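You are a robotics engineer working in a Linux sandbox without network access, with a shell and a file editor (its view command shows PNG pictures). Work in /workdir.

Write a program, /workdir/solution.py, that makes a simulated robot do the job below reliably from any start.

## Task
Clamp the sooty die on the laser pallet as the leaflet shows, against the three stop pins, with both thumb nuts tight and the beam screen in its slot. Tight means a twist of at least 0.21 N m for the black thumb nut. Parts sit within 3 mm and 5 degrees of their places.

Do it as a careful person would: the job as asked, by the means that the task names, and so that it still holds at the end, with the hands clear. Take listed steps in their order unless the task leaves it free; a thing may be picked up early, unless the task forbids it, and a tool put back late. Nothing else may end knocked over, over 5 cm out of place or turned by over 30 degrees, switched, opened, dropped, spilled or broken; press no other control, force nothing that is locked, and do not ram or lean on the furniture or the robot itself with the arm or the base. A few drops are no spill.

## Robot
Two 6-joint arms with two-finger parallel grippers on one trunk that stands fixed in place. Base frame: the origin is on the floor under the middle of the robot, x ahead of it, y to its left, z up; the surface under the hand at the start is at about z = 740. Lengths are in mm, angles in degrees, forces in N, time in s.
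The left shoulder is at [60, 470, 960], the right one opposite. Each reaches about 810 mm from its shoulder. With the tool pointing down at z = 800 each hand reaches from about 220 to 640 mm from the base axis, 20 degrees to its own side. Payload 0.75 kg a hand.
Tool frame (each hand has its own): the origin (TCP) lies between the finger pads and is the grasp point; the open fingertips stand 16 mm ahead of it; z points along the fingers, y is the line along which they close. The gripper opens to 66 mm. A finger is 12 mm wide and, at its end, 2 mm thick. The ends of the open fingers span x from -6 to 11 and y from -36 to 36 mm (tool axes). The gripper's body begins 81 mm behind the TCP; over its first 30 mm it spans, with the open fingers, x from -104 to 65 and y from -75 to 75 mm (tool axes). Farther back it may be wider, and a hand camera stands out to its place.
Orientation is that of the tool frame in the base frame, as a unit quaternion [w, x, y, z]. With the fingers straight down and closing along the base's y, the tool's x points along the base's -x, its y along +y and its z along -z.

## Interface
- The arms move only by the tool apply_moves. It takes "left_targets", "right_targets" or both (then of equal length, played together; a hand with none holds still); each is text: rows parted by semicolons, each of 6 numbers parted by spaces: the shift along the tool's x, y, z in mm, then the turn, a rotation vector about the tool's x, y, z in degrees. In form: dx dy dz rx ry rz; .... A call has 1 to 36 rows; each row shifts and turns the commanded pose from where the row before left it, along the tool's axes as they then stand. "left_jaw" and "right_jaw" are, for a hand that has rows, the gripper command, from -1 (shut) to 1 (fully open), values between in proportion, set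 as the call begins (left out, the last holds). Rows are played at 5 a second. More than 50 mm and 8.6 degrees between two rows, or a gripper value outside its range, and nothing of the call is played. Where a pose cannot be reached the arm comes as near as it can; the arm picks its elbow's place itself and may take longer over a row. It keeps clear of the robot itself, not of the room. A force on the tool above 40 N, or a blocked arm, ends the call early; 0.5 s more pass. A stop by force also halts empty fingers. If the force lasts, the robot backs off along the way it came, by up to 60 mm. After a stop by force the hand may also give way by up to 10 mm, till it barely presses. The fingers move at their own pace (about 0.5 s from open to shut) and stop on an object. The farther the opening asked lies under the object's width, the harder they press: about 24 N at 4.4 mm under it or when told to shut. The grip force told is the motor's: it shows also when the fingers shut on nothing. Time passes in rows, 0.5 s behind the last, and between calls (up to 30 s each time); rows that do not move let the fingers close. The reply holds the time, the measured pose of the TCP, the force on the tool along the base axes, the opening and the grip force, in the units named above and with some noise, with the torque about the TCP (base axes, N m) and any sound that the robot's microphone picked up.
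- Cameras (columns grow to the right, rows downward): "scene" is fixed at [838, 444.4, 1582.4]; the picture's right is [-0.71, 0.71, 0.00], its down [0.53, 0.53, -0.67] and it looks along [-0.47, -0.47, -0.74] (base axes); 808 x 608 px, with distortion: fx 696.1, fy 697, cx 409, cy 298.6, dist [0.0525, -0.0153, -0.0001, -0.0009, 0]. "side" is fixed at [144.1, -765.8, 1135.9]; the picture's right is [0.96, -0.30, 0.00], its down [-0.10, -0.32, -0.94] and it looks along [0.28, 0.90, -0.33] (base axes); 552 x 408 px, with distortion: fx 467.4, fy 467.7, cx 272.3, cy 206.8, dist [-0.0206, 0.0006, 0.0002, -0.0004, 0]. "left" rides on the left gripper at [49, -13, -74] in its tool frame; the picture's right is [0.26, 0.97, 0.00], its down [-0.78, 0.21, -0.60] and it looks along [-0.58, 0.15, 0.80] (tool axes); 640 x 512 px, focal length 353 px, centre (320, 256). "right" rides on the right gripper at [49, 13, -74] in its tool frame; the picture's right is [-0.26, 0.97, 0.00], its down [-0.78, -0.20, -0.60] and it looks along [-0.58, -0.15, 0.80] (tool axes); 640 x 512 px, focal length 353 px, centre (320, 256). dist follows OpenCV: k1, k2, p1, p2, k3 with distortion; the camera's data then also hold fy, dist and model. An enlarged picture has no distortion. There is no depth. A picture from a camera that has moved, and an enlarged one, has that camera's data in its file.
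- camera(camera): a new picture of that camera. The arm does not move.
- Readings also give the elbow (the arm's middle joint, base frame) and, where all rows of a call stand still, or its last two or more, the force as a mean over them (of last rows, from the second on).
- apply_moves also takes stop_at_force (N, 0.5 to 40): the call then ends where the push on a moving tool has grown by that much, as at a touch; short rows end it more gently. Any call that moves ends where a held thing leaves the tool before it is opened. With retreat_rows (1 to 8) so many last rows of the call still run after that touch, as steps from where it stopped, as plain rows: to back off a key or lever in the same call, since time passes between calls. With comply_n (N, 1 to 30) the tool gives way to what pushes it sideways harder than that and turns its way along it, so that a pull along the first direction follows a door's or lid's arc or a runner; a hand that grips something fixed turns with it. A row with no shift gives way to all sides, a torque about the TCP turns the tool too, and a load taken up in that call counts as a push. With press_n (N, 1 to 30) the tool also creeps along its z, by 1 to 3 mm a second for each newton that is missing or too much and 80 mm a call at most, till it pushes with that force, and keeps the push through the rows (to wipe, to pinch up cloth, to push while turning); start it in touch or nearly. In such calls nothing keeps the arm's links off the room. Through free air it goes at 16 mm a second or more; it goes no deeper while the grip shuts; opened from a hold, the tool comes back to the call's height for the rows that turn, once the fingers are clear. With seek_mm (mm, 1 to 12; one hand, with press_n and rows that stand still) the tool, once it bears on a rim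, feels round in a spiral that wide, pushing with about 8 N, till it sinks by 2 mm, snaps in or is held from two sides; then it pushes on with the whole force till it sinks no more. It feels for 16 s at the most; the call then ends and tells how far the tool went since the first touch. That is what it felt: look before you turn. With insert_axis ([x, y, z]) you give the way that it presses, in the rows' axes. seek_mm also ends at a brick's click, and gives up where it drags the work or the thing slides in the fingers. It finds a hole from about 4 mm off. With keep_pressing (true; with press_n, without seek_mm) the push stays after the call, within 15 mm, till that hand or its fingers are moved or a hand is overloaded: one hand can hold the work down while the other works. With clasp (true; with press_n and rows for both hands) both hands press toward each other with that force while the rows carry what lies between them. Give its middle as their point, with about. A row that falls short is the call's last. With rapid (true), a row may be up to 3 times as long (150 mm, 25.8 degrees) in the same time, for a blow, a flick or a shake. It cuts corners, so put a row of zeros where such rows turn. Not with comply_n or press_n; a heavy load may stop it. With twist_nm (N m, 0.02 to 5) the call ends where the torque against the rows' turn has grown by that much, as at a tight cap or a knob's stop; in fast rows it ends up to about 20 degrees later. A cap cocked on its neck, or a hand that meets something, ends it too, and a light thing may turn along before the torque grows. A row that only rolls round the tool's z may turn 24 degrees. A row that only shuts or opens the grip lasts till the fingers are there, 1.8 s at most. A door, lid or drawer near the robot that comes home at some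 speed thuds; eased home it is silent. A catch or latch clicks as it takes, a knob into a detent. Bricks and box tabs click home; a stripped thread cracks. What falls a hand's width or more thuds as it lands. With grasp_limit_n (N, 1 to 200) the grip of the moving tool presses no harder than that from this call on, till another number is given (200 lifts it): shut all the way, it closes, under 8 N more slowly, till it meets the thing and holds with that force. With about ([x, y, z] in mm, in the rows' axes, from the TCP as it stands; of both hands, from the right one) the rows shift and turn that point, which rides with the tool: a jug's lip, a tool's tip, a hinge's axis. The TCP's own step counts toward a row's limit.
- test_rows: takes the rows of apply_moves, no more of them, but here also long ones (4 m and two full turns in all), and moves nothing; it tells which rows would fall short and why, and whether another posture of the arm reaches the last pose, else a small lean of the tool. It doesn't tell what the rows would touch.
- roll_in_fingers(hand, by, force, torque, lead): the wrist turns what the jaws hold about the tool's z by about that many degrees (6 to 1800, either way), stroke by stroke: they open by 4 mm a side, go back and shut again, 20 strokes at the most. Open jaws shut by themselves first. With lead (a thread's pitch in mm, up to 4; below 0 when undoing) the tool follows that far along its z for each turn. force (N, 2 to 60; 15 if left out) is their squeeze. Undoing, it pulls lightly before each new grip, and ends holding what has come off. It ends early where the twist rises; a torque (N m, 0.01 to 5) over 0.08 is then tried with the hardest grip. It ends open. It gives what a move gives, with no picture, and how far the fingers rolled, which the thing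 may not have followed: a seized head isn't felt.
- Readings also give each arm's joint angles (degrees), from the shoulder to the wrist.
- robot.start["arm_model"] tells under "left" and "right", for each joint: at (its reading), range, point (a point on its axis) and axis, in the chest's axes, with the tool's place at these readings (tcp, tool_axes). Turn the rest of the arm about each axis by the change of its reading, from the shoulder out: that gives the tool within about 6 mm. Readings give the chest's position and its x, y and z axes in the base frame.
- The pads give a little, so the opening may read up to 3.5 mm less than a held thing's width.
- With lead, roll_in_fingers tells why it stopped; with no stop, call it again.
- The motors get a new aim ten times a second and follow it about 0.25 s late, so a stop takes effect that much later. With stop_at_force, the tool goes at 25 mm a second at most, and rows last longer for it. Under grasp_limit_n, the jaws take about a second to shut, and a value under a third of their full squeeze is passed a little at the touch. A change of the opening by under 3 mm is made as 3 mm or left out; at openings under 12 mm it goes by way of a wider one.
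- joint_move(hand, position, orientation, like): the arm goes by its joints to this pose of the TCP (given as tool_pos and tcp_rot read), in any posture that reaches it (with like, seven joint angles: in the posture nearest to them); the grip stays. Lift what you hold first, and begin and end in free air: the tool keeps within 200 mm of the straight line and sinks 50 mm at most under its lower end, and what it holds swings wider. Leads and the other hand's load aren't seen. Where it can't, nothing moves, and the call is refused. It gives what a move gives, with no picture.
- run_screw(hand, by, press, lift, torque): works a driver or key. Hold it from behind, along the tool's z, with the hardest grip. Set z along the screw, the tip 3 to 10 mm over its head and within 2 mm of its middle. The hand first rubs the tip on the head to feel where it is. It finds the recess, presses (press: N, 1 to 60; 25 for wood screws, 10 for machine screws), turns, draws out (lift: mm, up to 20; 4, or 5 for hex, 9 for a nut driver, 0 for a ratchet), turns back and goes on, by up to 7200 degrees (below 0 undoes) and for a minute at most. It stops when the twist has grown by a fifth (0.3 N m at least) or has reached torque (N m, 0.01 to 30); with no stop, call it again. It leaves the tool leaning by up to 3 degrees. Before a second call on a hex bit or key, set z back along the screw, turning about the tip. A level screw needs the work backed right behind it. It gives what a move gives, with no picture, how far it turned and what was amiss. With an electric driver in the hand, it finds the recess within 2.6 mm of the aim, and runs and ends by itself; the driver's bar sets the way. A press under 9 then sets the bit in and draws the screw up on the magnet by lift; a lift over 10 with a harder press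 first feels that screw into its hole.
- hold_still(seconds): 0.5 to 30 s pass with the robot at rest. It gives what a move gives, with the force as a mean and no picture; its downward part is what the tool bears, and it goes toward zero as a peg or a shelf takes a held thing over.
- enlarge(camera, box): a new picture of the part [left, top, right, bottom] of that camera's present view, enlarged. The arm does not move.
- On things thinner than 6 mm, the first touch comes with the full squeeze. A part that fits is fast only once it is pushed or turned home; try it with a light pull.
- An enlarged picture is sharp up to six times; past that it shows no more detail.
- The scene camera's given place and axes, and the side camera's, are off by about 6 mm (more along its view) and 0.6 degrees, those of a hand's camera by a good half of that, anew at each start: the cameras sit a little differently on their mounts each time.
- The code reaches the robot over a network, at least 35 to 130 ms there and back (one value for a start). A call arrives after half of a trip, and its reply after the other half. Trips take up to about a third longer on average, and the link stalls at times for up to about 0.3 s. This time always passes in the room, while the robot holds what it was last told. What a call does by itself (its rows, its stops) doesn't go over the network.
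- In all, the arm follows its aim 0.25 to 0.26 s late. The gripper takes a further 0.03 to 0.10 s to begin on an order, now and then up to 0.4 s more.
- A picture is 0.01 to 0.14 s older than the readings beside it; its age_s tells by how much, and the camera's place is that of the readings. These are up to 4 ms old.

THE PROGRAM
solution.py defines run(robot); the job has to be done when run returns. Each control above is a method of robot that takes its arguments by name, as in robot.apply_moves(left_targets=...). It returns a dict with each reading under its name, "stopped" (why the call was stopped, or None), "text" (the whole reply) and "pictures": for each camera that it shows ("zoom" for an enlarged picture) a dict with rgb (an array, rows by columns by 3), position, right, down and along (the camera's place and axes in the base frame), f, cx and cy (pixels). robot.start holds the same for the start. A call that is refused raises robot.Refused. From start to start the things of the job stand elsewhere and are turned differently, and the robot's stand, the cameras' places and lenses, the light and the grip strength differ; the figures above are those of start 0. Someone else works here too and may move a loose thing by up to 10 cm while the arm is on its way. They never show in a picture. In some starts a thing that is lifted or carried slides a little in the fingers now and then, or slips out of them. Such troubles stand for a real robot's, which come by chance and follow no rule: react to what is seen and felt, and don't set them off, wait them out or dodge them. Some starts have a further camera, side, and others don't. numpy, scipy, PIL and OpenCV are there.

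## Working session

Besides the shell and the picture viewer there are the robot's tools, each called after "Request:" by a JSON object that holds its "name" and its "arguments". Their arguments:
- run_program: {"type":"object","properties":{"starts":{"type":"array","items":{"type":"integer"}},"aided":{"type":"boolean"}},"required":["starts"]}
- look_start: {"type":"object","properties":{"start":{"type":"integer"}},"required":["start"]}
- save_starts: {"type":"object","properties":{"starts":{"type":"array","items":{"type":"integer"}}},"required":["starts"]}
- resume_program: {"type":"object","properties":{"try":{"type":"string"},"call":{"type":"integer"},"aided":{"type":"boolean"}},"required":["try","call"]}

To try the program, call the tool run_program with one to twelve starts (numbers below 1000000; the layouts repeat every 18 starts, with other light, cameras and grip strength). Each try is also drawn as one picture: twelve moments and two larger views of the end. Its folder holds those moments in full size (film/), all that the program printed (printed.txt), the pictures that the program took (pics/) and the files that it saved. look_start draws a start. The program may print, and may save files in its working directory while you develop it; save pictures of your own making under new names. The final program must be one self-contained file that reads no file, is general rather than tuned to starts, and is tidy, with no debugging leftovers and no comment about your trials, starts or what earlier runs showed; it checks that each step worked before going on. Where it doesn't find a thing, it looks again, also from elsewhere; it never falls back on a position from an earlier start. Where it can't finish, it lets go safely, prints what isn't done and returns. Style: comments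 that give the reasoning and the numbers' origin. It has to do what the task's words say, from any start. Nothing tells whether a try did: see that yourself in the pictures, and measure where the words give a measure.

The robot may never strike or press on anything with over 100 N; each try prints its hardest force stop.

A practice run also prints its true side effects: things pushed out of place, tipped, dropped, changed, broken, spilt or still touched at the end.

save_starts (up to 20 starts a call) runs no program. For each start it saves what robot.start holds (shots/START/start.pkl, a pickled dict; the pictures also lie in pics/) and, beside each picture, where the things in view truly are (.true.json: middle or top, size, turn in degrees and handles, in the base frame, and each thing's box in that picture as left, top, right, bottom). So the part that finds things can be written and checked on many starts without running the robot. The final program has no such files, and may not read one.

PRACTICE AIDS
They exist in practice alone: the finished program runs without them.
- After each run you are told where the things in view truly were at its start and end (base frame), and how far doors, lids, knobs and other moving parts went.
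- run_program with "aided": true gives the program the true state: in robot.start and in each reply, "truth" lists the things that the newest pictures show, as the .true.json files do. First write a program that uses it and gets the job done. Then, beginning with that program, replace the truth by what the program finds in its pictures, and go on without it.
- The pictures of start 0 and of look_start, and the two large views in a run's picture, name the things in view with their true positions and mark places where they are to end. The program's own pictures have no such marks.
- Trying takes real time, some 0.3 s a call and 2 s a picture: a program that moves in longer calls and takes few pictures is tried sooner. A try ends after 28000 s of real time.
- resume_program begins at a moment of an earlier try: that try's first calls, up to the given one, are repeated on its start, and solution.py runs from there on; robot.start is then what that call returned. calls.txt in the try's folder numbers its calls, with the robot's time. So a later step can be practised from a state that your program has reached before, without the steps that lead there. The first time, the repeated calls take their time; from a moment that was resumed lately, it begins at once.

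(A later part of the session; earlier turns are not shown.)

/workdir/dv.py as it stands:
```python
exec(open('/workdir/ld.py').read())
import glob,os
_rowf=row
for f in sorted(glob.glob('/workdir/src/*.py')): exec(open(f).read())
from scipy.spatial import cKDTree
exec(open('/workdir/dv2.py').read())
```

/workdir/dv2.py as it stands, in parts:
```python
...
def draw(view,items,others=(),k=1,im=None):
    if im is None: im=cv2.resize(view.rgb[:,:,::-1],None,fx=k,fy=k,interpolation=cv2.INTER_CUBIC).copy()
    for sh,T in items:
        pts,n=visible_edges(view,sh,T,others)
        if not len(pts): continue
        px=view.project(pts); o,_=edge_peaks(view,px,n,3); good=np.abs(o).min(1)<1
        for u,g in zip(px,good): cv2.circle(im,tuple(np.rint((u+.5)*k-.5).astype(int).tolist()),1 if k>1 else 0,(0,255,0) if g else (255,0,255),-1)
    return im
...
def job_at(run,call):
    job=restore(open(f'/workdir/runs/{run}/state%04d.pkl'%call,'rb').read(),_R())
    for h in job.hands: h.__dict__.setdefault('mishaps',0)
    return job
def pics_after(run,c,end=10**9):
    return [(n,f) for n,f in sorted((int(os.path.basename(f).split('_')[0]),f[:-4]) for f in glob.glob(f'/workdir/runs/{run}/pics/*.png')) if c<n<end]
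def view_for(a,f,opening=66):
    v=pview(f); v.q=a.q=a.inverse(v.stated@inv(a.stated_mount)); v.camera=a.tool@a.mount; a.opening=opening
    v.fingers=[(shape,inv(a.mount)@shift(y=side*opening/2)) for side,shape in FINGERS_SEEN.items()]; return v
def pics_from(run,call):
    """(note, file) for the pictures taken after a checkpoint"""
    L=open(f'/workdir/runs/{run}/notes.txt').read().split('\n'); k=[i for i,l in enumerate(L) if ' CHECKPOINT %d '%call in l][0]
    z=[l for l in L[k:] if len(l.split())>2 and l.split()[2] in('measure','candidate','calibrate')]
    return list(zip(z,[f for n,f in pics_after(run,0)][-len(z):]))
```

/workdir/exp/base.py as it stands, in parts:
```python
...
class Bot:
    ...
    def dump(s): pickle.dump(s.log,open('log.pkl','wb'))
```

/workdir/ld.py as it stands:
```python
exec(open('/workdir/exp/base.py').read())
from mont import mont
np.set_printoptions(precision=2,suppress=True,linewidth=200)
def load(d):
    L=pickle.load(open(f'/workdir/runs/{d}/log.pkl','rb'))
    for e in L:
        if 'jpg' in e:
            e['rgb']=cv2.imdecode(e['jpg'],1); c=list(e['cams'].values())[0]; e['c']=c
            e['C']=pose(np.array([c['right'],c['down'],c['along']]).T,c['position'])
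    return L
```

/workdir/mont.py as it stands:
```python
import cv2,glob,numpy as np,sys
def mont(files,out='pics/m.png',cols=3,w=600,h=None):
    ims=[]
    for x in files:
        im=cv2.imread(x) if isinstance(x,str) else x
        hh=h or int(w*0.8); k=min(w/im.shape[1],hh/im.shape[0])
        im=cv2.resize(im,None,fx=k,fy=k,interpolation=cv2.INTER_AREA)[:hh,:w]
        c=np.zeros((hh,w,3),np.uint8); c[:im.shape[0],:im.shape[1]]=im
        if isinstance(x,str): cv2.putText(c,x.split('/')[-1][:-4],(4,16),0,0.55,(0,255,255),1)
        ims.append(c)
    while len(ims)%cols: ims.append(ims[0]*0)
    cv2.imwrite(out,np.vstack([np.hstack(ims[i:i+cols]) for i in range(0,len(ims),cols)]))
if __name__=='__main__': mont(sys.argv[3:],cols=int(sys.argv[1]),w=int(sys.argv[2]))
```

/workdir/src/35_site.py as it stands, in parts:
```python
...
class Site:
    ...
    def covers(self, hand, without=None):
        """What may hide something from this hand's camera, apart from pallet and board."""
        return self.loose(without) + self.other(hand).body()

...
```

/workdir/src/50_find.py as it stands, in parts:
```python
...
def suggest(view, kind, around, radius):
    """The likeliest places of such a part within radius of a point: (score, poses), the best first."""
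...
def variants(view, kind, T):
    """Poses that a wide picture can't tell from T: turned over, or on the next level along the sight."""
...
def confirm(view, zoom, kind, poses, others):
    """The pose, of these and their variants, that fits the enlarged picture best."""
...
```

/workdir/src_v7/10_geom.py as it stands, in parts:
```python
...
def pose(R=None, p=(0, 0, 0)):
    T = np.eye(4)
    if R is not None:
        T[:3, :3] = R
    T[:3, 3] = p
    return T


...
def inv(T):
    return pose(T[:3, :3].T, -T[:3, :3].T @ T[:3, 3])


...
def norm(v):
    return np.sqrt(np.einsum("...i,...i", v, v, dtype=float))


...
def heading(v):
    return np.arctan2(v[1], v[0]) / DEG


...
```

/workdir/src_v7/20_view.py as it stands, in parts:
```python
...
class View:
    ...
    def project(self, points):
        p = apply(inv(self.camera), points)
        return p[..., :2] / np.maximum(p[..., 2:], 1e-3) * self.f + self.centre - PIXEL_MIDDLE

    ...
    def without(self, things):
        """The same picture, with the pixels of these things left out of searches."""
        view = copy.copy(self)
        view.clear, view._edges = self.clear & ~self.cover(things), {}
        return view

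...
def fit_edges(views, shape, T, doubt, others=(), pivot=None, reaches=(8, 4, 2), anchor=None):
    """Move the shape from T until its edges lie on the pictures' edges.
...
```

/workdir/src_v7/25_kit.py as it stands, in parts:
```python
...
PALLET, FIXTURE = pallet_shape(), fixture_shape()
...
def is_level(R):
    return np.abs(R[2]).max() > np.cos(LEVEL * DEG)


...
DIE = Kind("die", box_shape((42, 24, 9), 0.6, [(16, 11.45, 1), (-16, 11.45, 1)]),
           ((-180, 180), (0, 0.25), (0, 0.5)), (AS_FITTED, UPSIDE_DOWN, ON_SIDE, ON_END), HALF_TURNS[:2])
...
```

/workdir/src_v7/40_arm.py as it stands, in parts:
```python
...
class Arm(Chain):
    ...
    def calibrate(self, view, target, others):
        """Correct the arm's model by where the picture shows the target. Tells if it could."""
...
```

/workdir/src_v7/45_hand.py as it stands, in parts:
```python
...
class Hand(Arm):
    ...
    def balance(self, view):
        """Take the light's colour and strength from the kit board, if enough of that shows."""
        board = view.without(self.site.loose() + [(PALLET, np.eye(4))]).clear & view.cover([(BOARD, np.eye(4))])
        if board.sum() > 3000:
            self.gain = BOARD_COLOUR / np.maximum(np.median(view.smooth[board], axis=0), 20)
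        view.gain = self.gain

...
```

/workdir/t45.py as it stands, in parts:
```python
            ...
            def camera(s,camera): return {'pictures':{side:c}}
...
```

View /workdir/pics/m.png

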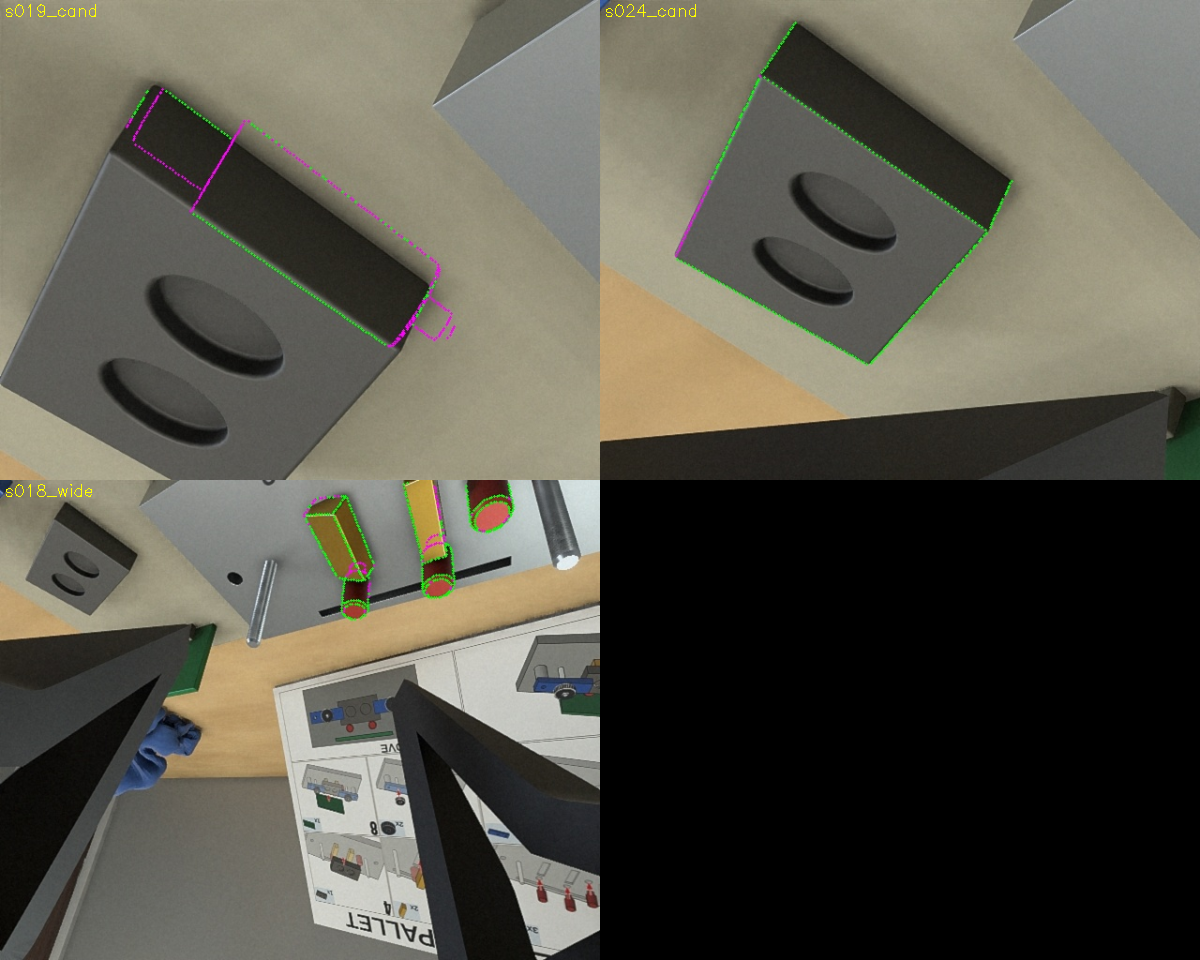

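```bash
cd /workdir && cat dv2.py; cat t73.py; ls runs/025_start123 | grep state; ls runs/025_start123/pics | sed -n 1,200p | tr '\n' ' ' | cut -c1-1800; sed -n '/^def fit_edges/,/^def scan/p' src/20_view.py
```

```text
def mkview(e):
    p=dict(e['c']); p['rgb']=e['rgb']; return View(p)
def draw(view,items,others=(),k=1,im=None):
    if im is None: im=cv2.resize(view.rgb[:,:,::-1],None,fx=k,fy=k,interpolation=cv2.INTER_CUBIC).copy()
    for sh,T in items:
        pts,n=visible_edges(view,sh,T,others)
        if not len(pts): continue
        px=view.project(pts); o,_=edge_peaks(view,px,n,3); good=np.abs(o).min(1)<1
        for u,g in zip(px,good): cv2.circle(im,tuple(np.rint((u+.5)*k-.5).astype(int).tolist()),1 if k>1 else 0,(0,255,0) if g else (255,0,255),-1)
    return im
def bundle(factory,params,free,obs,iters=3,doubt=(3,3,3,2,2,2),reaches=(4,2,2),prior=1.0,R=3,gate=1.5):
    """obs: list of [views, T, others]; refines params and poses"""
    params=dict(params)
    for it in range(iters):
        sh=factory(**params); shs=[factory(**{**params,k:params[k]+0.02}) for k in free]
        H=np.eye(len(free))/prior**2; g=np.zeros(len(free)); rs=[]
        for o in obs:
            views,T,others=o[:3]; dbt=o[3] if len(o)>3 else doubt
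            f=fit_edges(views,sh,T,dbt,others,reaches=reaches); o[1]=T=f.pose; A=[];B=[];r=[]
            for v in views:
                pts,n=visible_edges(v,sh,T,others)
                if len(pts)<5: continue
                px=v.project(pts); off,st=edge_peaks(v,px,n,R); k=np.abs(off).argmin(1); off=off[np.arange(len(k)),k]; ok=np.abs(off)<gate
                pts,n,px,off=pts[ok],n[ok],px[ok],off[ok]
                if len(pts)<5: continue
                eye=apply(inv(T),v.camera[:3,3]); loc=apply(inv(T),pts); cols=[]
                for s2 in shs:
                    p2,_=s2.outline(eye); dd,j=cKDTree(p2).query(loc); cols.append(((v.project(apply(T,p2[j]))-px)*n).sum(1)/0.02*(dd<0.06))
                A.append(np.einsum('ni,nij->nj',n,pixel_jacobian(v,pts,T))); B.append(np.array(cols).T); r.append(off)
            if not A: continue
            A,B,r=np.vstack(A),np.vstack(B),np.concatenate(r); w=1/np.sqrt(1+(r/(gate/4))**2)/np.sqrt(8)/.5; rs.append(r)
            A,B,r=A*w[:,None],B*w[:,None],r*w; Hi=np.linalg.inv(A.T@A+np.diag(np.array(dbt,float)**-2))
            H+=B.T@B-B.T@A@Hi@A.T@B; g+=B.T@r-B.T@A@Hi@A.T@r
        d=np.linalg.solve(H,g)
        for k,x in zip(free,d): params[k]+=x
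        r=np.concatenate(rs)
    print('rms %.3f n %d'%(r.std(),len(r)),{k:round(float(params[k]),2) for k in free})
    print('sd',np.sqrt(np.diag(np.linalg.inv(H))).round(2))
    return params
MN={'left':pose(rot_vec([-31.06,-24.0,72.35]),[49,-13,-74]),'right':pose(rot_vec([-25.72,-33.28,100.83]),[49,13,-74])}
import json
def pview(path):
    c=json.load(open(path+'.json')); c['rgb']=cv2.imread(path+'.png')[:,:,::-1].copy(); return View(c)
import pickle
KN={'stop pin':PIN,'rest bar':BAR,'heel post':POST,'sooty die':DIE,'strap clamp':STRAP,'black thumb nut':NUT,'beam screen':SCREEN}
def survey(s):
    d=pickle.load(open(f'/workdir/runs/013_start{s}/survey.pkl','rb'))
    for e in d['log']:
        v=View(dict(rgb=cv2.imdecode(e['jpg'],1),f=e['f'],cx=e['centre'][0],cy=e['centre'][1],right=[1,0,0],down=[0,1,0],along=[0,0,1],position=[0,0,0]),e['camera'])
        v.fingers=list(zip(FINGERS.values(),e['fingers'])); e['view']=v
    return d
SS=[2,4,7,8,11,12,13,15,16,17,18,23]
def note(*a): pass
class _R:
    start={}; Refused=Exception
def job_at(run,call):
    job=restore(open(f'/workdir/runs/{run}/state%04d.pkl'%call,'rb').read(),_R())
    for h in job.hands: h.__dict__.setdefault('mishaps',0)
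    return job
def pics_after(run,c,end=10**9):
    return [(n,f) for n,f in sorted((int(os.path.basename(f).split('_')[0]),f[:-4]) for f in glob.glob(f'/workdir/runs/{run}/pics/*.png')) if c<n<end]
def view_for(a,f,opening=66):
    v=pview(f); v.q=a.q=a.inverse(v.stated@inv(a.stated_mount)); v.camera=a.tool@a.mount; a.opening=opening
    v.fingers=[(shape,inv(a.mount)@shift(y=side*opening/2)) for side,shape in FINGERS_SEEN.items()]; return v
def pics_from(run,call):
    """(note, file) for the pictures taken after a checkpoint"""
    L=open(f'/workdir/runs/{run}/notes.txt').read().split('\n'); k=[i for i,l in enumerate(L) if ' CHECKPOINT %d '%call in l][0]
    z=[l for l in L[k:] if len(l.split())>2 and l.split()[2] in('measure','candidate','calibrate')]
    return list(zip(z,[f for n,f in pics_after(run,0)][-len(z):]))
exec(open('dv.py').read())
import sys,re
old_confirm=confirm
def rested_fits(view, zoom, kind, poses, others):
    fits = []
    for T in (variant for T in poses for variant in variants(view, kind, T)):
        doubt, upright = ((4, 4, 0.6, 1, 1, 8) if is_level(T[:3, :3]) else (4, 4, 4, 6, 6, 8)), pose(None, T[:3, 3])
        near = fit_edges([view], kind.shape, T, doubt, others, upright, (4, 2)).pose
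        fits.append(fit_edges([zoom], kind.shape, near, doubt, others, upright, (10, 5, 2), T))
    return fits
def show(tag,f): return '%s %.2f %3d %s %s'%(tag,f.share,f.count,f.pose[:3,3].round(1),f.pose[:3,2].round(2))
for run in sys.argv[1:]:
    run=os.path.basename(run)
    c=int(sorted(glob.glob(f'runs/{run}/state*'))[0][-8:-4]); job=job_at(run,c); site=job.site
    L=open(f'runs/{run}/notes.txt').read().split('\n'); k=[i for i,l in enumerate(L) if ' CHECKPOINT %d '%c in l][0]
    P=pics_from(run,c); looks=[l for l in L[k:] if ' LOOK ' in l]; li=0
    for n,f in P:
        w=n.split()
        if w[2]=='measure': break
        if w[2]=='calibrate':
            if li>=len(looks): break
            h=job.hands[w[3]=='right']; v=view_for(h,f); h.calibrate(v,FIXTURE,site.covers(h)); h.balance(v)
            spot=[float(x) for x in re.findall(r'-?\d+\.?\d*',looks[li].split('LOOK')[1])[:2]]; li+=1; G={}
        else:
            kind=[x for x in SMALL+LARGE if x.name in n][0]; z=view_for(h,f)
            if kind not in G: G[kind]=suggest(v.without(site.loose()+site.leaflet+[(PALLET,np.eye(4))]),kind,np.r_[spot,-15.],170)[:5]
            if not G[kind]: continue
            s,poses=min(G[kind],key=lambda g:norm(z.project(g[1][0][:3,3])-z.size/2))
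            if norm(z.project(poses[0][:3,3])-z.size/2)>80: continue
            fit=confirm(v,z,kind,poses,h.hiding()); o=[float(x) for x in re.findall(r'-?\d+\.?\d*',n.split(kind.name)[1])]
            if (fit.good or o[1]>.55) and (norm(fit.pose[:3,3]-o[3:6])>1.5 or abs(o[1]-fit.share)>.15): print(run,kind.name,show('new',fit),'| was',o[1:6],flush=True)
            if fit.good and fit.count>100 and filled(v,coloured(v,kind),kind,fit.pose)>0.25 and not site.taken(fit.pose[:3,3]): site.record(Part(kind),fit.pose)
state0032.pkl
state0141.pkl
state0230.pkl
1000_zoom.json 1000_zoom.png 1010_right.json 1010_right.png 1011_zoom.json 1011_zoom.png 305_left.json 305_left.png 306_right.json 306_right.png 314_zoom.json 314_zoom.png 316_left.json 316_left.png 318_left.json 318_left.png 321_left.json 321_left.png 323_left.json 323_left.png 325_left.json 325_left.png 330_zoom.json 330_zoom.png 332_right.json 332_right.png 335_right.json 335_right.png 337_right.json 337_right.png 339_right.json 339_right.png 341_right.json 341_right.png 346_left.json 346_left.png 347_zoom.json 347_zoom.png 348_zoom.json 348_zoom.png 349_zoom.json 349_zoom.png 350_zoom.json 350_zoom.png 351_zoom.json 351_zoom.png 352_zoom.json 352_zoom.png 353_zoom.json 353_zoom.png 354_zoom.json 354_zoom.png 355_zoom.json 355_zoom.png 356_zoom.json 356_zoom.png 357_zoom.json 357_zoom.png 358_zoom.json 358_zoom.png 359_zoom.json 359_zoom.png 360_zoom.json 360_zoom.png 361_zoom.json 361_zoom.png 362_zoom.json 362_zoom.png 363_zoom.json 363_zoom.png 365_left.json 365_left.png 366_zoom.json 366_zoom.png 367_zoom.json 367_zoom.png 368_zoom.json 368_zoom.png 369_zoom.json 369_zoom.png 370_zoom.json 370_zoom.png 371_zoom.json 371_zoom.png 372_zoom.json 372_zoom.png 375_left.json 375_left.png 376_zoom.json 376_zoom.png 377_zoom.json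 377_zoom.png 378_zoom.json 378_zoom.png 379_zoom.json 379_zoom.png 380_zoom.json 380_zoom.png 381_zoom.json 381_zoom.png 382_zoom.json 382_zoom.png 383_zoom.json 383_zoom.png 385_left.json 385_left.png 386_zoom.json 386_zoom.png 387_zoom.json 387_zoom.png 388_zoom.json 388_zoom.png 389_zoom.json 389_zoom.png 390_zoom.json 390_zoom.png 391_zoom.json 391_zoom.png 392_zoom.json 392_zoom.png 393_zoom.json 393_zoom.png 394_zoom.json 394_zoom.png 395_zoom.json 395_zoom.png 398_left.json 398_left.png 399_zoom.json 399_zoom.png 400_zoom.json 400_zoom.pn
def fit_edges(views, shape, T, doubt, others=(), pivot=None, reaches=(8, 4, 2), anchor=None):
    """Move the shape from T until its edges lie on the pictures' edges.

    doubt is the standard deviation of the pose anchor (T if left out), along and about the
    axes of the pose pivot (the anchor itself if left out); it holds what the pictures leave open.
    """
    anchor = T if anchor is None else anchor
    pivot = anchor if pivot is None else pivot
    prior = np.diag(np.asarray(doubt, float) ** -2.0)
    to_anchor = inv(pivot) @ anchor
    result = Fit(T)
    for reach in reaches:
        frame = T @ inv(to_anchor)
        away = step_between(pivot, frame)
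        rows, offsets, weights = [], [], []
        for view in views:
            points, normals = visible_edges(view, shape, T, others)
            if len(points):
                o, steep = edge_peaks(view, view.project(points), normals, int(reach) + 1)
                rows.append(np.einsum("ni,nij->nj", normals, pixel_jacobian(view, points, frame)))
                offsets.append(o)
                weights.append(steep / (steep + 3 * FAINT_EDGE))
        if sum(map(len, rows)) < 8:
            return Fit(T)
        J, offsets, weights = np.vstack(rows), np.vstack(offsets), np.vstack(weights)
        x = np.zeros(6)
        for width in np.geomspace(reach * 0.7, max(reach * 0.25, 0.6), 7):
            # Each point is drawn to the steps near it, softly at first and then only to the nearest.
            miss = offsets - (J @ x)[:, None]
            pull = weights * np.exp(-0.5 * np.minimum((miss / width) ** 2, 60))
            total = pull.sum(1)
            aim = (pull * miss).sum(1) / np.maximum(total, 1e-9)
            # Neighbouring points err together: about eight of them count as one.
            w = total / (total + 0.15) / (8 * max(width, 0.5) ** 2)
            information = J.T @ (J * w[:, None]) + prior
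            x += np.linalg.solve(information, J.T @ (w * aim) - prior @ (away + x))
        T = stepped(frame, x) @ to_anchor
        on_edge = np.abs(offsets - (J @ x)[:, None]).min(1) < 1.0
        result = Fit(T, on_edge.mean(), int(on_edge.sum()), np.linalg.inv(information), shape.least_share)
    return result


def edge_score(view, index, normals, blur):
    """How well each row of pixels lies on edges across the normals: 0 to 1."""
    way = np.rint(np.arctan2(normals[:, 1], normals[:, 0]) / np.pi * WAYS).astype(np.int32) % WAYS
    return view.edges(blur).take(index + way * np.int32(view.size.prod())).sum(-1) / (255 * len(normals))


def search_edges(view, shape, T, doubt, others=(), pivot=None, tries=4):
    """Poses within the doubt of T that match the picture best, by a narrowing random search."""
    pivot = T if pivot is None else pivot
    points, normals = visible_edges(view, shape, T, others, spacing=5.0)
    if len(points) < 8:
        return [T]
    pick = np.linspace(0, len(points) - 1, min(len(points), 200)).astype(int)
    points, normals = points[pick], normals[pick]
    local = apply(inv(pivot), points)
    doubt = np.asarray(doubt, float)
    J = pixel_jacobian(view, points, pivot) * doubt
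    gram = np.einsum("nij,nik->jk", J, J) / len(J)
    gains, modes = np.linalg.eigh(gram)
    gains = np.sqrt(np.maximum(gains, 1e-9))      # pixels moved by one deviation of each mode
    rng = np.random.default_rng(0)
    seeds, blur = np.zeros((1, 6)), float(np.clip(np.ceil(gains[-1] / 7), 1, 8))
    spread, number = np.ones(6) * 1.2, 4000
    while True:
        z = seeds[np.arange(number) % len(seeds)] + rng.normal(size=(number, 6)) * spread
        z[:len(seeds)] = seeds
        x = z @ modes.T * doubt
        turns = Rotation.from_rotvec(x[:, 3:] * DEG).as_matrix()
        moved = apply(pivot, local @ turns.transpose(0, 2, 1) + x[:, None, :3])
        score = edge_score(view, view.index(moved), normals, blur) - 0.004 * (z * z).sum(1)
        best = []
        rest = np.argsort(-score)[:400]
        while len(rest) and len(best) < 12:
            best.append(rest[0])
            rest = rest[norm((z[rest] - z[rest[0]]) * gains) > 1.5 * blur]
        seeds = z[best]
        if blur == 1 and number < 4000:
            return [stepped(pivot, x[k]) @ inv(pivot) @ T for k in best[:tries]]
        spread, number = np.minimum(1.2 * blur / gains, 0.7), 1800
        blur = max(float(np.floor(blur * 0.65)), 1.0)


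def locate(views, shape, T, doubt, others=(), pivot=None, tries=3):
    """Search round T in the first view, then fit in all of them; the best fit wins."""
    fits = [fit_edges(views, shape, start, doubt, others, pivot, (5, 3, 2), T)
            for start in [T] + search_edges(views[0], shape, T, doubt, others, pivot, tries)]
    return max(fits, key=lambda fit: fit.merit)


def grid(xs, ys, zs=(0,)):
    return np.array(list(itertools.product(xs, ys, zs)), float)


def scan(view, shape, turns, places, blur, count=60):
```

```bash
cd /workdir && cat > t79.py <<'EOF'
exec(open('dv.py').read())
run='025_start123'
job=job_at(run,141); site=job.site; h=job.hands[0]
P=pics_after(run,395,440); print([os.path.basename(f) for n,f in P])
wide=[f for n,f in P if f.endswith('left')]
for k,(n,f) in enumerate(P):
    if f.endswith('left'): w=f; continue
    z=view_for(h,f); p=np.array([-47.8,-216.1,-11.])
    if norm(z.project(p)-z.size/2)<60 and z.size[0]/z.f<0.7:
        v=view_for(h,w); h.balance(v); z=view_for(h,f)
        for s,poses in suggest(v.without([]),DIE,p,60)[:1]:
            print(f,s,len(poses))
            for T0 in poses[:4]:
              print(' pose',T0[:3,3],T0[:3,2],heading(T0[:3,0]))
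              for T in variants(v,DIE,T0):
                doubt, upright = ((4, 4, 0.6, 1, 1, 8) if is_level(T[:3, :3]) else (4, 4, 4, 6, 6, 8)), pose(None, T[:3, 3])
                near = fit_edges([v], DIE.shape, T, doubt, [], upright, (4, 2)).pose
                ft=fit_edges([z], DIE.shape, near, doubt, [], upright, (10, 5, 2), T)
                print('    ',T[:3,2].round(1),T[2,3].round(),'%.2f %d %.0f'%(ft.share,ft.count,ft.merit),ft.pose[:3,3],round(heading(ft.pose[:3,0]),1))
                if T[2,2]>0 and abs(T[2,3]+11)<1: cv2.imwrite('pics/d.png',draw(z,[(DIE.shape,ft.pose)]))
EOF
python t79.py
```

```text
['398_left', '399_zoom', '400_zoom', '401_zoom', '402_zoom', '403_zoom', '404_zoom', '405_zoom', '406_zoom', '407_zoom', '409_left', '410_zoom', '411_zoom', '412_zoom', '413_zoom', '414_zoom', '415_zoom', '416_zoom', '417_zoom', '418_zoom', '421_left', '422_zoom', '423_zoom', '424_zoom', '425_zoom', '426_zoom', '427_zoom', '428_zoom', '429_zoom', '430_zoom', '431_zoom', '432_zoom', '433_zoom', '434_zoom', '436_left', '437_zoom', '439_left']
```

```bash
cd /workdir && cat > t79.py <<'EOF'
exec(open('dv.py').read())
run='025_start123'
job=job_at(run,141); site=job.site; h=job.hands[0]
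w,f=[f'runs/{run}/pics/'+x for x in ('421_left','434_zoom')]
v=view_for(h,w); h.calibrate(v,FIXTURE,site.covers(h)); h.balance(v); z=view_for(h,f); z.camera=v.camera@inv(v.stated)@z.stated
p=np.array([-47.8,-216.1,-11.]); print(z.project(p),z.size)
for s,poses in suggest(v.without([]),DIE,p,60)[:1]:
    print(f,s,len(poses))
    for T0 in poses[:4]:
      print(' pose',T0[:3,3],T0[:3,2],heading(T0[:3,0]))
      for T in variants(v,DIE,T0):
        doubt, upright = ((4, 4, 0.6, 1, 1, 8) if is_level(T[:3, :3]) else (4, 4, 4, 6, 6, 8)), pose(None, T[:3, 3])
        near = fit_edges([v], DIE.shape, T, doubt, [], upright, (4, 2)).pose
        ft=fit_edges([z], DIE.shape, near, doubt, [], upright, (10, 5, 2), T)
        print('    ',T[:3,2].round(1),T[2,3].round(),'%.2f %d %.0f'%(ft.share,ft.count,ft.merit),ft.pose[:3,3],round(heading(ft.pose[:3,0]),1))
        if T[2,2]>0 and abs(T[2,3]+11)<1: cv2.imwrite('pics/d.png',draw(z,[(DIE.shape,ft.pose)]))
EOF
python t79.py
```

```text
[253.33 234.71] [640 512]
runs/025_start123/pics/434_zoom 0.802156862745098 4
 pose [ -48.45 -216.22  -11.18] [ 0.  0. -1.] 103.63636363636363
     [ 0.  0. -1.] -11.0 0.96 343 336 [ -47.94 -216.05  -11.12] 101.9
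     [-0. -0.  1.] -11.0 0.79 424 366 [ -47.92 -216.05  -11.22] 102.0
 pose [ -48.45 -216.22  -11.18] [0. 0. 1.] 103.63636363636363
     [0. 0. 1.] -11.0 0.79 424 366 [ -47.92 -216.05  -11.22] 102.0
     [ 0.  0. -1.] -11.0 0.96 343 336 [ -47.94 -216.05  -11.12] 101.9
 pose [ -40.42 -214.91  -11.18] [ 0.  0. -1.] 109.09090909090908
     [ 0.  0. -1.] -11.0 0.96 343 336 [ -47.94 -216.06  -11.13] 101.9
     [-0. -0.  1.] -11.0 0.58 315 203 [ -47.16 -217.84  -12.51] 101.9
 pose [ -43.57 -242.    -11.18] [ 0.  0. -1.] 98.18181818181817
     [ 0.  0. -1.] -11.0 0.51 172 90 [ -43.42 -237.73  -10.51] 101.8
     [-0. -0.  1.] -11.0 0.39 203 47 [ -43.45 -237.6   -10.39] 101.9
```

View /workdir/pics/d.png

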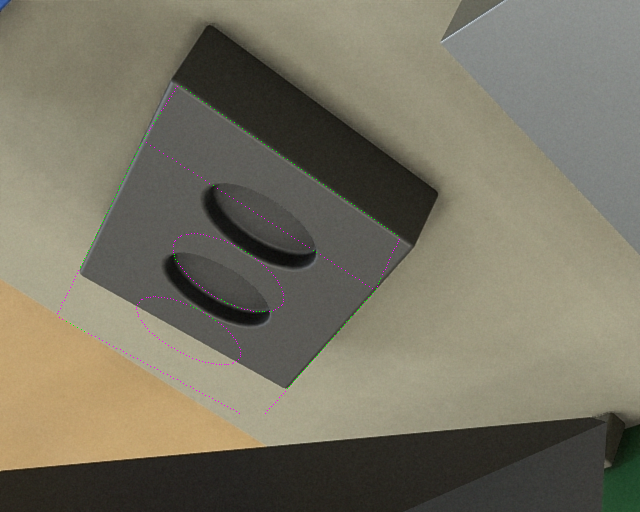

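```bash
cd /workdir && grep -hE "candidate die" runs/0*/notes.txt | awk '$6>0.5' | grep -E '\-1\. *\]$' | cut -c1-110; grep -lE "candidate die.*-1\. *\]$" runs/0*/notes.txt
```

```text
  300   40 candidate die 0.88 1.00 451 [ -29.71 -228.31  -10.48] [-0.01 -0.   -1.  ]
  282   43 candidate die 0.84 1.00 451 [ -30.01 -228.43  -10.58] [-0.01  0.   -1.  ]
  269   42 candidate die 0.85 1.00 441 [ -30.28 -228.09  -10.7 ] [-0.01  0.   -1.  ]
  406   54 candidate die 0.70 1.00 410 [ -39.18 -304.55  -10.39] [-0.01 -0.   -1.  ]
  331   98 candidate die 0.51 0.98 322 [ -48.11 -215.68  -10.73] [-0.01  0.   -1.  ]
  355  116 candidate die 0.53 0.92 272 [ -47.76 -216.11  -11.2 ] [-0.  0. -1.]
runs/016_start7/notes.txt
runs/018_start21/notes.txt
runs/018_start30/notes.txt
runs/020_start50/notes.txt
runs/021_start65/notes.txt
runs/024_start123/notes.txt
runs/025_start123/notes.txt
```

```bash
cd /workdir && for r in 016_start7 018_start21 018_start30 020_start50 021_start65; do echo == $r; grep -E "candidate die|MOVE [a-z]+ die|TROUBLE|PLACED die" runs/$r/notes.txt | cut -c1-130; done; python - <<'EOF'
import re,glob
fs=[]
for r in '016_start7 018_start21 018_start30 020_start50 021_start65 021_start54'.split():
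    L=open(f'runs/{r}/notes.txt').read().split('\n')
    for i,l in enumerate(L):
        if 'candidate die' in l and float(l.split()[5])>0.7:
            fs.append(f'runs/{r}/s%03d_cand.jpg'%int(L[i+1].split()[3])); break
import subprocess; subprocess.run(['python','mont.py','3','420']+fs)
EOF
```

```text
== 016_start7
  300   40 candidate die 0.88 1.00 451 [ -29.71 -228.31  -10.48] [-0.01 -0.   -1.  ]
  695   72 TROUBLE the rest bar is not where it was
  815   84 MOVE right die 27.02 the die at (-40, -250) on the pallet [ -29.71 -228.31  -11.18] [  15.47   40.16  106.8    78.28   
  830   86 TROUBLE the die lies otherwise than thought
  835   89 MOVE right die 8.63 the die at (-124, 0) on the pallet [ -30.19 -228.75  -11.18] [ 37.54  42.25  82.6   -7.53  62.6  12
  913   94 PLACED die None [-1.63 -0.62 -0.31 -0.58  0.75 -0.07]
  914   95 MOVE left die 2.08 the die at (0, 0) on the pallet [-125.1    -1.35  -11.18] [ 63.83  49.4   70.39 -22.18  64.39 106.98
  992  100 PLACED die None [ 1.26 -1.7   0.24  0.06  0.1  -0.27]
  992  100 MOVE left die 5.49 the die at (0, 0) on the pallet [ 2.2   1.76 25.24] [ 41.13  52.54  56.38  17.87  59.65 -54.05] [ 41
 1074  107 PLACED die None [ 0.73 -1.9   0.3   0.02  0.09 -0.24]
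 1075  107 MOVE left die 5.63 the die at (0, 0) on the pallet [ 2.4   1.23 25.3 ] [ 38.44  49.14  66.13  31.37  50.23 -66.48] [ 38
 1161  114 PLACED die None [ 0.59 -1.9   0.12  0.01  0.12  0.01]
 1161  115 MOVE left die 5.63 the die at (0, 0) on the pallet [ 2.4   1.09 25.12] [ 41.16  52.72  56.01  17.81  59.79 -53.71] [ 41
 1255  123 PLACED die None [ 0.71 -2.02  0.27  0.04  0.08 -0.15]
 1256  123 MOVE left die 5.60 the die at (0, 0) on the pallet [ 2.52  1.21 25.27] [ 38.44  49.18  66.07  31.36  50.22 -66.4 ] [ 38
 1336  128 PLACED die None [-0.02 -2.11  0.16 -0.02  0.09  0.11]
 1336  129 MOVE left die 5.54 the die at (0, 0) on the pallet [ 2.61  0.48 25.16] [ 41.2   52.86  55.74  17.78  59.89 -53.53] [ 41
 1423  134 PLACED die None [ 0.24 -2.1   0.23  0.02  0.08  0.02]
 1423  135 MOVE left die 5.17 the die at (0, 0) on the pallet [ 2.6   0.74 25.23] [ 38.48  49.23  65.98  31.29  50.17 -66.17] [ 38
 1518  141 PLACED die None [ 1.17 -1.62  0.19 -0.03  0.11  0.22]
 1519  142 MOVE left die 5.71 the die at (0, 0) on the pallet [ 2.12  1.67 25.19] [ 41.16  52.57  56.3   17.81  59.62 -53.56] [ 41
 1649  150 PLACED die None [ 0.31 -1.68  0.43 -0.01  0.12 -0.23]
 1649  151 MOVE left die 5.10 the die at (0, 0) on the pallet [ 2.18  0.81 25.43] [ 38.49  49.23  65.94  31.34  50.32 -66.38] [ 38
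 1725  156 PLACED die None [-0.61 -2.16  0.09  0.01  0.05  0.01]
 1725  156 MOVE left die 5.52 the die at (0, 0) on the pallet [ 2.66 -0.11 25.09] [ 41.29  53.33  55.2   17.77  59.97 -53.51] [ 41
 1803  163 PLACED die None [ 0.83 -1.93  0.31  0.02  0.11 -0.2 ]
 1804  163 MOVE left die 5.27 the die at (0, 0) on the pallet [ 2.43  1.33 25.31] [ 41.18  53.07  55.68  17.86  59.83 -53.93] [ 41
 1919  172 PLACED die the die at (0, 0) on the pallet [ 0.08 -1.46  0.21  0.05  0.08 -0.32]
 4732  266 TROUBLE the beam screen lies otherwise than thought
== 018_start21
  282   43 candidate die 0.84 1.00 451 [ -30.01 -228.43  -10.58] [-0.01  0.   -1.  ]
  653   83 MOVE right die 36.29 the die at (-124, -160) on the pallet [ -30.01 -228.43  -11.18] [  26.41   36.42  116.33   90.26  
  667   84 TROUBLE the die lies otherwise than thought
  676   87 MOVE right die 7.04 the die at (-124, -10) on the pallet [ -30.2  -228.85  -11.18] [ 47.98  41.55  84.41  -8.61  59.79 
  748   93 PLACED die None [ 0.78  0.57  1.53  0.5   0.09 -0.34]
  749   94 MOVE left die 0.91 the die at (1, 1) on the pallet [-123.61   -9.12  -11.18] [ 57.36  37.77  90.67   4.17  53.08 -95.22
  835  100 PLACED die the die at (1, 1) on the pallet [-1.04  0.04  0.37  0.13  0.04 -0.22]
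  878  106 TROUBLE the left arm was stopped: stopped in row 2 (left hand): the held thing left the tool; the commanded pose is now
 1364  160 TROUBLE the left arm was stopped: stopped in row 6 (left hand): the held thing left the tool; the commanded pose is now
== 018_start30
  245   38 candidate die 1 0.24 143 [ 1.17  0.58 26.39] [ 0.03 -0.04  1.  ]
  264   40 candidate die 1 0.30 175 [ 1.89  1.31 25.41] [ 0.03 -0.04  1.  ]
  301   46 candidate die 0.53 0.31 146 [-27.73 488.71 -23.28] [ 0. -0. -1.]
  315   49 candidate die 0.46 0.31 159 [-112.    488.43  -23.29] [ 0. -0. -1.]
  319   49 candidate die 0.40 0.17 75 [  2.62 466.45  -8.41] [0. 1. 0.]
  321   50 candidate die 0.40 0.24 111 [-61.93 477.53  -8.12] [0.   1.   0.01]
  346   56 candidate die 0.53 0.33 161 [ 52.03 492.67 -23.02] [-0.01  0.   -1.  ]
  356   58 candidate die 0.45 0.31 162 [-25.55 488.53 -23.23] [ 0. -0. -1.]
  360   59 candidate die 0.41 0.20 85 [ 89.55 466.28  -8.4 ] [0. 1. 0.]
  384   66 candidate die 0.52 0.58 273 [136.51 508.48 -20.76] [ 0.28 -0.24 -0.93]
== 020_start50
  269   42 candidate die 0.85 1.00 441 [ -30.28 -228.09  -10.7 ] [-0.01  0.   -1.  ]
  654   89 MOVE right die 34.61 the die at (-124, -160) on the pallet [ -30.28 -228.09  -11.18] [  30.51   39.02  109.4    95.51  
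  671   91 TROUBLE the die lies otherwise than thought
  695   97 MOVE right die 10.88 the die at (-40, -190) on the pallet [ -30.14 -228.85  -11.18] [ 46.45  43.08  80.25   4.77  56.36
  757  105 PLACED die None [ 0.95 -1.36  0.81 -0.21 -0.17 -0.02]
  758  105 MOVE left die 4.91 the die at (0, 0) on the pallet [ -39.29 -188.5   -11.18] [58.99 49.8  73.15 -0.59 27.09 -3.16] [ 33
  836  114 PLACED die the die at (0, 0) on the pallet [ 0.35 -0.23  0.14 -0.04  0.07  0.3 ]
== 021_start65
  406   54 candidate die 0.70 1.00 410 [ -39.18 -304.55  -10.39] [-0.01 -0.   -1.  ]
  886   92 MOVE right die 28.52 the die at (-124, 0) on the pallet [ -39.18 -304.55  -11.18] [   5.28   38.81  110.36   69.66   57
  902   93 TROUBLE the die lies otherwise than thought
  916   95 MOVE right die 9.44 the die at (-124, 0) on the pallet [ -39.05 -305.39  -11.18] [ 31.74  35.68  96.19 -10.75  55.53 -5
  971  100 PLACED die None [-0.58  0.63  1.36  0.63 -0.01 -0.06]
  971  100 MOVE left die 3.03 the die at (0, 0) on the pallet [-124.82    0.25  -11.18] [  46.72   53.31   66.02   29.06   69.11 -
 1057  107 PLACED die the die at (0, 0) on the pallet [ 0.71  1.67  0.25 -0.06  0.08 -0.24]
 1544  166 TROUBLE the left arm was stopped: stopped in row 4 (left hand): the held thing left the tool; the commanded pose is now
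 2797  202 TROUBLE the right arm was stopped: stopped in row 4 (right hand): the held thing left the tool; the commanded pose is n
```

View /workdir/pics/m.png

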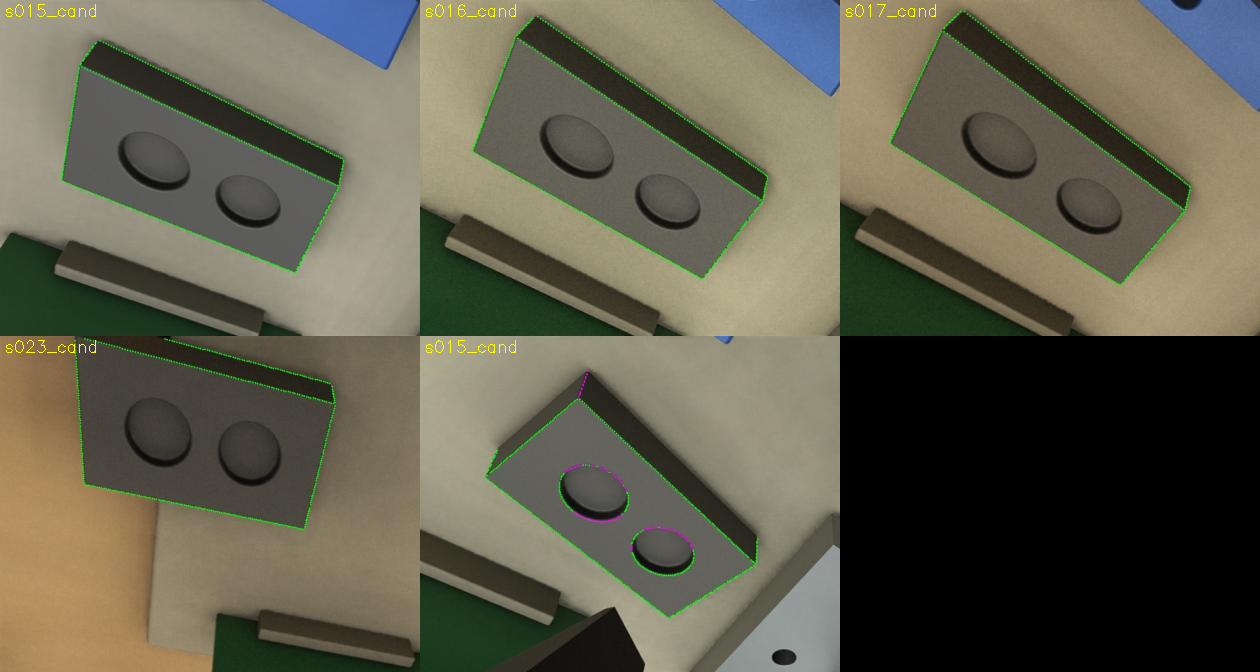

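```bash
cd /workdir && sed -n '/^def visible_edges/,/^class Fit/p' src/20_view.py; sed -n '/^class Shape/,$p' src/10_geom.py; cat > t80.py <<'EOF'
exec(open('dv.py').read())
import sys,re
D=[]
for run in sorted(glob.glob('runs/02[01]_*')):
    run=os.path.basename(run)
    c=int(sorted(glob.glob(f'runs/{run}/state*'))[0][-8:-4]); job=job_at(run,c); site=job.site
    last=None
    for n,f in pics_from(run,c):
        w=n.split()
        if w[2]=='measure': break
        if w[2]=='calibrate': last=(w,f)
        elif w[3]=='die' and float(w[5])>0.7:
            h=job.hands[last[0][3]=='right']; v=view_for(h,last[1]); h.calibrate(v,FIXTURE,site.covers(h)); h.balance(v); z=view_for(h,f)
            o=[float(x) for x in re.findall(r'-?\d+\.?\d*',n.split('die')[1])]
            s,poses=suggest(v.without([]),DIE,np.array(o[3:6]),40)[0]
            fit=confirm(v,z,DIE,poses,[])
            D.append((run,z,v,poses,fit.pose)); print(run,o[1:3],o[-1],'%.2f %d'%(fit.share,fit.count),fit.pose[2,2].round(),flush=True)
            break
pickle.dump(D,open('dies.pkl','wb'))
EOF
python t80.py
```

```text
def visible_edges(view, shape, T, others=(), spacing=3.0):
    """Edge points of the shape at T, about spacing pixels apart, and their normals in the picture.

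    With others=None, points count even where they are hidden or outside the picture.
    """
    points, tangents = shape.outline(apply(inv(T), view.camera[:3, 3]))
    points, tangents = apply(T, points), tangents @ T[:3, :3].T
    pixels = view.project(points)
    along = view.project(points + 0.05 * tangents) - pixels
    stretch = norm(along) / 0.05 * min(shape.pitch, 1.5)
    keep = np.diff(np.floor(np.r_[0, np.cumsum(np.minimum(stretch / spacing, 1))])) > 0
    if keep.any() and others is not None:
        keep[keep] = view.sees(points[keep], others)
    return points[keep], unit(along[keep])[:, ::-1] * (1, -1)


def pixel_jacobian(view, points, pivot):
    """Pixels per mm and per degree of a small motion about the pivot pose, along its axes."""
    p = apply(inv(view.camera), points)
    lens = np.zeros((len(p), 2, 3))
    lens[:, 0, 0] = lens[:, 1, 1] = view.f / p[:, 2]
    lens[:, :, 2] = -view.f * p[:, :2] / p[:, 2:] ** 2
    axes = pivot[:3, :3].T
    motion = np.concatenate([np.broadcast_to(axes, (len(p), 3, 3)),
                             np.cross(axes, (points - pivot[:3, 3])[:, None]) * DEG], 1)
    return lens @ view.camera[:3, :3].T @ motion.transpose(0, 2, 1)


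def edge_peaks(view, pixels, normals, reach):
    """Along each normal: the offsets of the colour steps found there, and their steepness."""
    s = np.arange(-reach - 2, reach + 3, dtype=float)
    tangents = normals[:, ::-1] * (-1, 1)
    grid = (pixels[:, None, None] + s[None, :, None, None] * normals[:, None, None]
            + np.array([-1.3, 0, 1.3])[None, None, :, None] * tangents[:, None, None])
    profile = view.colours(grid).mean(2)
    steep = norm(profile[:, 2:] - profile[:, :-2]) / (2 * np.sqrt(3))
    a, b, c = steep[:, :-2], steep[:, 1:-1], steep[:, 2:]
    peak = (b > a) & (b >= c) & (b > FAINT_EDGE)
    offsets = s[2:-2] + 0.5 * (a - c) / np.minimum(a - 2 * b + c, -1e-6)
    return np.where(peak, offsets, 1e3), np.where(peak, b, 0)


class Fit:
class Shape:
    def __init__(self, pitch=1.0):
        self.pitch = pitch      # spacing of the edge points
        # A true pose has 0.7 to 1 of the edge points on a picture's edges, a false one about 0.4 at most.
        self.least_share = 0.55
        self.solids = []
        self.walls = []         # round walls, whose outline depends on the view
        self.edges = np.zeros((0, 4, 3))   # point, tangent, normals of both faces

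    def _add(self, *columns):
        self.edges = np.vstack([self.edges, np.stack(np.broadcast_arrays(*columns), 1)])

    def line(self, a, b, face_a=UP, face_b=UP):
        a, b = np.array(a, float), np.array(b, float)
        n = max(int(norm(b - a) / self.pitch), 2)
        u = np.linspace(0, 1, n + 2)[1:-1, None]
        self._add(a + u * (b - a), unit(b - a), np.array(face_a, float), np.array(face_b, float))
        return self

    def circle(self, centre, radius, face_a=(0, 1), face_b=(0, 1)):
        """The faces' normals are given as (outward, upward)."""
        a = np.linspace(0, 2 * np.pi, max(int(7 * radius / min(self.pitch, 1)), 16), endpoint=False)
        out = np.c_[np.cos(a), np.sin(a), 0 * a]
        self._add(centre + radius * out, np.cross(UP, out),
                  face_a[0] * out + face_a[1] * UP, face_b[0] * out + face_b[1] * UP)
        return self

    def rectangle(self, low, high, z):
        c = [(low[0], low[1], z), (high[0], low[1], z), (high[0], high[1], z), (low[0], high[1], z)]
        for i in range(4):
            self.line(c[i - 1], c[i])
        return self

    def block(self, low, high):
        self.solids.append(Solid(box_corners(low, high)))
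        return self

    def box(self, low, high, rounding=0.0):
        """A box and its twelve edges. A rounded edge is seen 0.3 of its radius inside."""
        ends, axes = np.array([low, high], float), np.eye(3)
        for k in range(3):
            i, j = (k + 1) % 3, (k + 2) % 3
            for u, v in itertools.product((0, 1), repeat=2):
                a, b = ends.copy()
                a[i] = b[i] = ends[u, i] - (2 * u - 1) * 0.3 * rounding
                a[j] = b[j] = ends[v, j] - (2 * v - 1) * 0.3 * rounding
                self.line(a, b, axes[i] * (2 * u - 1), axes[j] * (2 * v - 1))
        return self.block(ends[0] + 0.3 * rounding, ends[1] - 0.3 * rounding)

    def lathe(self, profile, at=(0, 0, 0)):
        """A convex body of revolution; profile is its (radius, z) from the foot up."""
        profile, at = np.array(profile, float), np.array(at, float)
        slope = unit(np.diff(profile, axis=0))
        faces = [(0, -1)] + [(dz, -dr) for dr, dz in slope] + [(0, 1)]
        for k, (r, z) in enumerate(profile):
            self.circle(at + z * UP, r, faces[k], faces[k + 1])
        for (r0, z0), (r1, z1) in zip(profile, profile[1:]):
            if r0 == r1:
                self.walls.append((at, r0, z0, z1))
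        a = np.linspace(0, 2 * np.pi, 16, endpoint=False)
        self.solids.append(Solid(np.vstack([at + np.c_[r * np.cos(a), r * np.sin(a), 0 * a + z]
                                            for r, z in profile])))
        return self

    def hides(self, points, eye, grow):
        hidden = np.zeros(len(points), bool)
        for solid in self.solids:
            hidden |= solid.hides(points, eye, grow)
        return hidden

    def distance(self, points):
        return np.min([solid.distance(points) for solid in self.solids], axis=0)

    def outline(self, eye):
        """The edge points that are seen from eye, and their tangents, in the shape's frame."""
        sight = unit(eye - self.edges[:, 0])
        facing = np.maximum(*np.einsum("ni,nfi->fn", sight, self.edges[:, 2:]))
        points, tangents = [self.edges[facing > 0.05, 0]], [self.edges[facing > 0.05, 1]]
        for at, r, z0, z1 in self.walls:
            off = (eye - at)[:2]
            if norm(off) > 1.5 * r:
                z = np.linspace(z0, z1, int((z1 - z0) / min(self.pitch, 1)) + 3)[1:-1]
                for side in (-1, 1):
                    a = np.arctan2(off[1], off[0]) + side * np.arccos(r / norm(off))
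                    points.append(at + np.c_[0 * z + r * np.cos(a), 0 * z + r * np.sin(a), z])
                    tangents.append(np.tile(UP, (len(z), 1)))
        points, tangents = np.vstack(points), np.vstack(tangents)
        seen = ~self.hides(points, eye, -0.12)
        return points[seen], tangents[seen]
020_start42 [0.79, 444.0] 1.0 0.80 523 1.0
020_start47 [0.82, 505.0] 1.0 0.83 507 1.0
020_start49 [0.83, 452.0] 1.0 0.82 529 1.0
020_start50 [1.0, 441.0] -1.0 1.00 452 -1.0
020_start51 [0.86, 468.0] 1.0 0.84 545 1.0
020_start52 [0.8, 433.0] 1.0 1.00 452 -1.0
020_start53 [0.84, 444.0] 1.0 0.77 526 1.0
020_start55 [0.81, 430.0] 1.0 0.86 596 1.0
020_start56 [0.79, 439.0] 1.0 0.82 586 1.0
020_start57 [0.84, 456.0] 1.0 0.81 525 1.0
020_start59 [0.78, 425.0] 1.0 1.00 449 -1.0
020_start64 [0.81, 441.0] 1.0 0.78 509 1.0
021_start54 [0.83, 460.0] 1.0 0.83 601 1.0
021_start56 [0.78, 435.0] 1.0 0.82 587 1.0
021_start58 [0.82, 445.0] 1.0 0.80 521 1.0
021_start60 [0.92, 516.0] 1.0 0.91 595 1.0
021_start61 [0.8, 518.0] 1.0 0.82 528 1.0
021_start62 [0.9, 486.0] 1.0 0.90 628 1.0
021_start63 [0.87, 530.0] 1.0 0.87 546 1.0
021_start65 [1.0, 410.0] -1.0 0.80 491 1.0
021_start66 [0.82, 414.0] 1.0 0.80 530 1.0
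021_start71 [0.88, 461.0] 1.0 0.76 519 1.0
021_start74 [0.83, 464.0] 1.0 0.86 615 1.0
021_start82 [0.82, 448.0] 1.0 0.82 532 1.0
```

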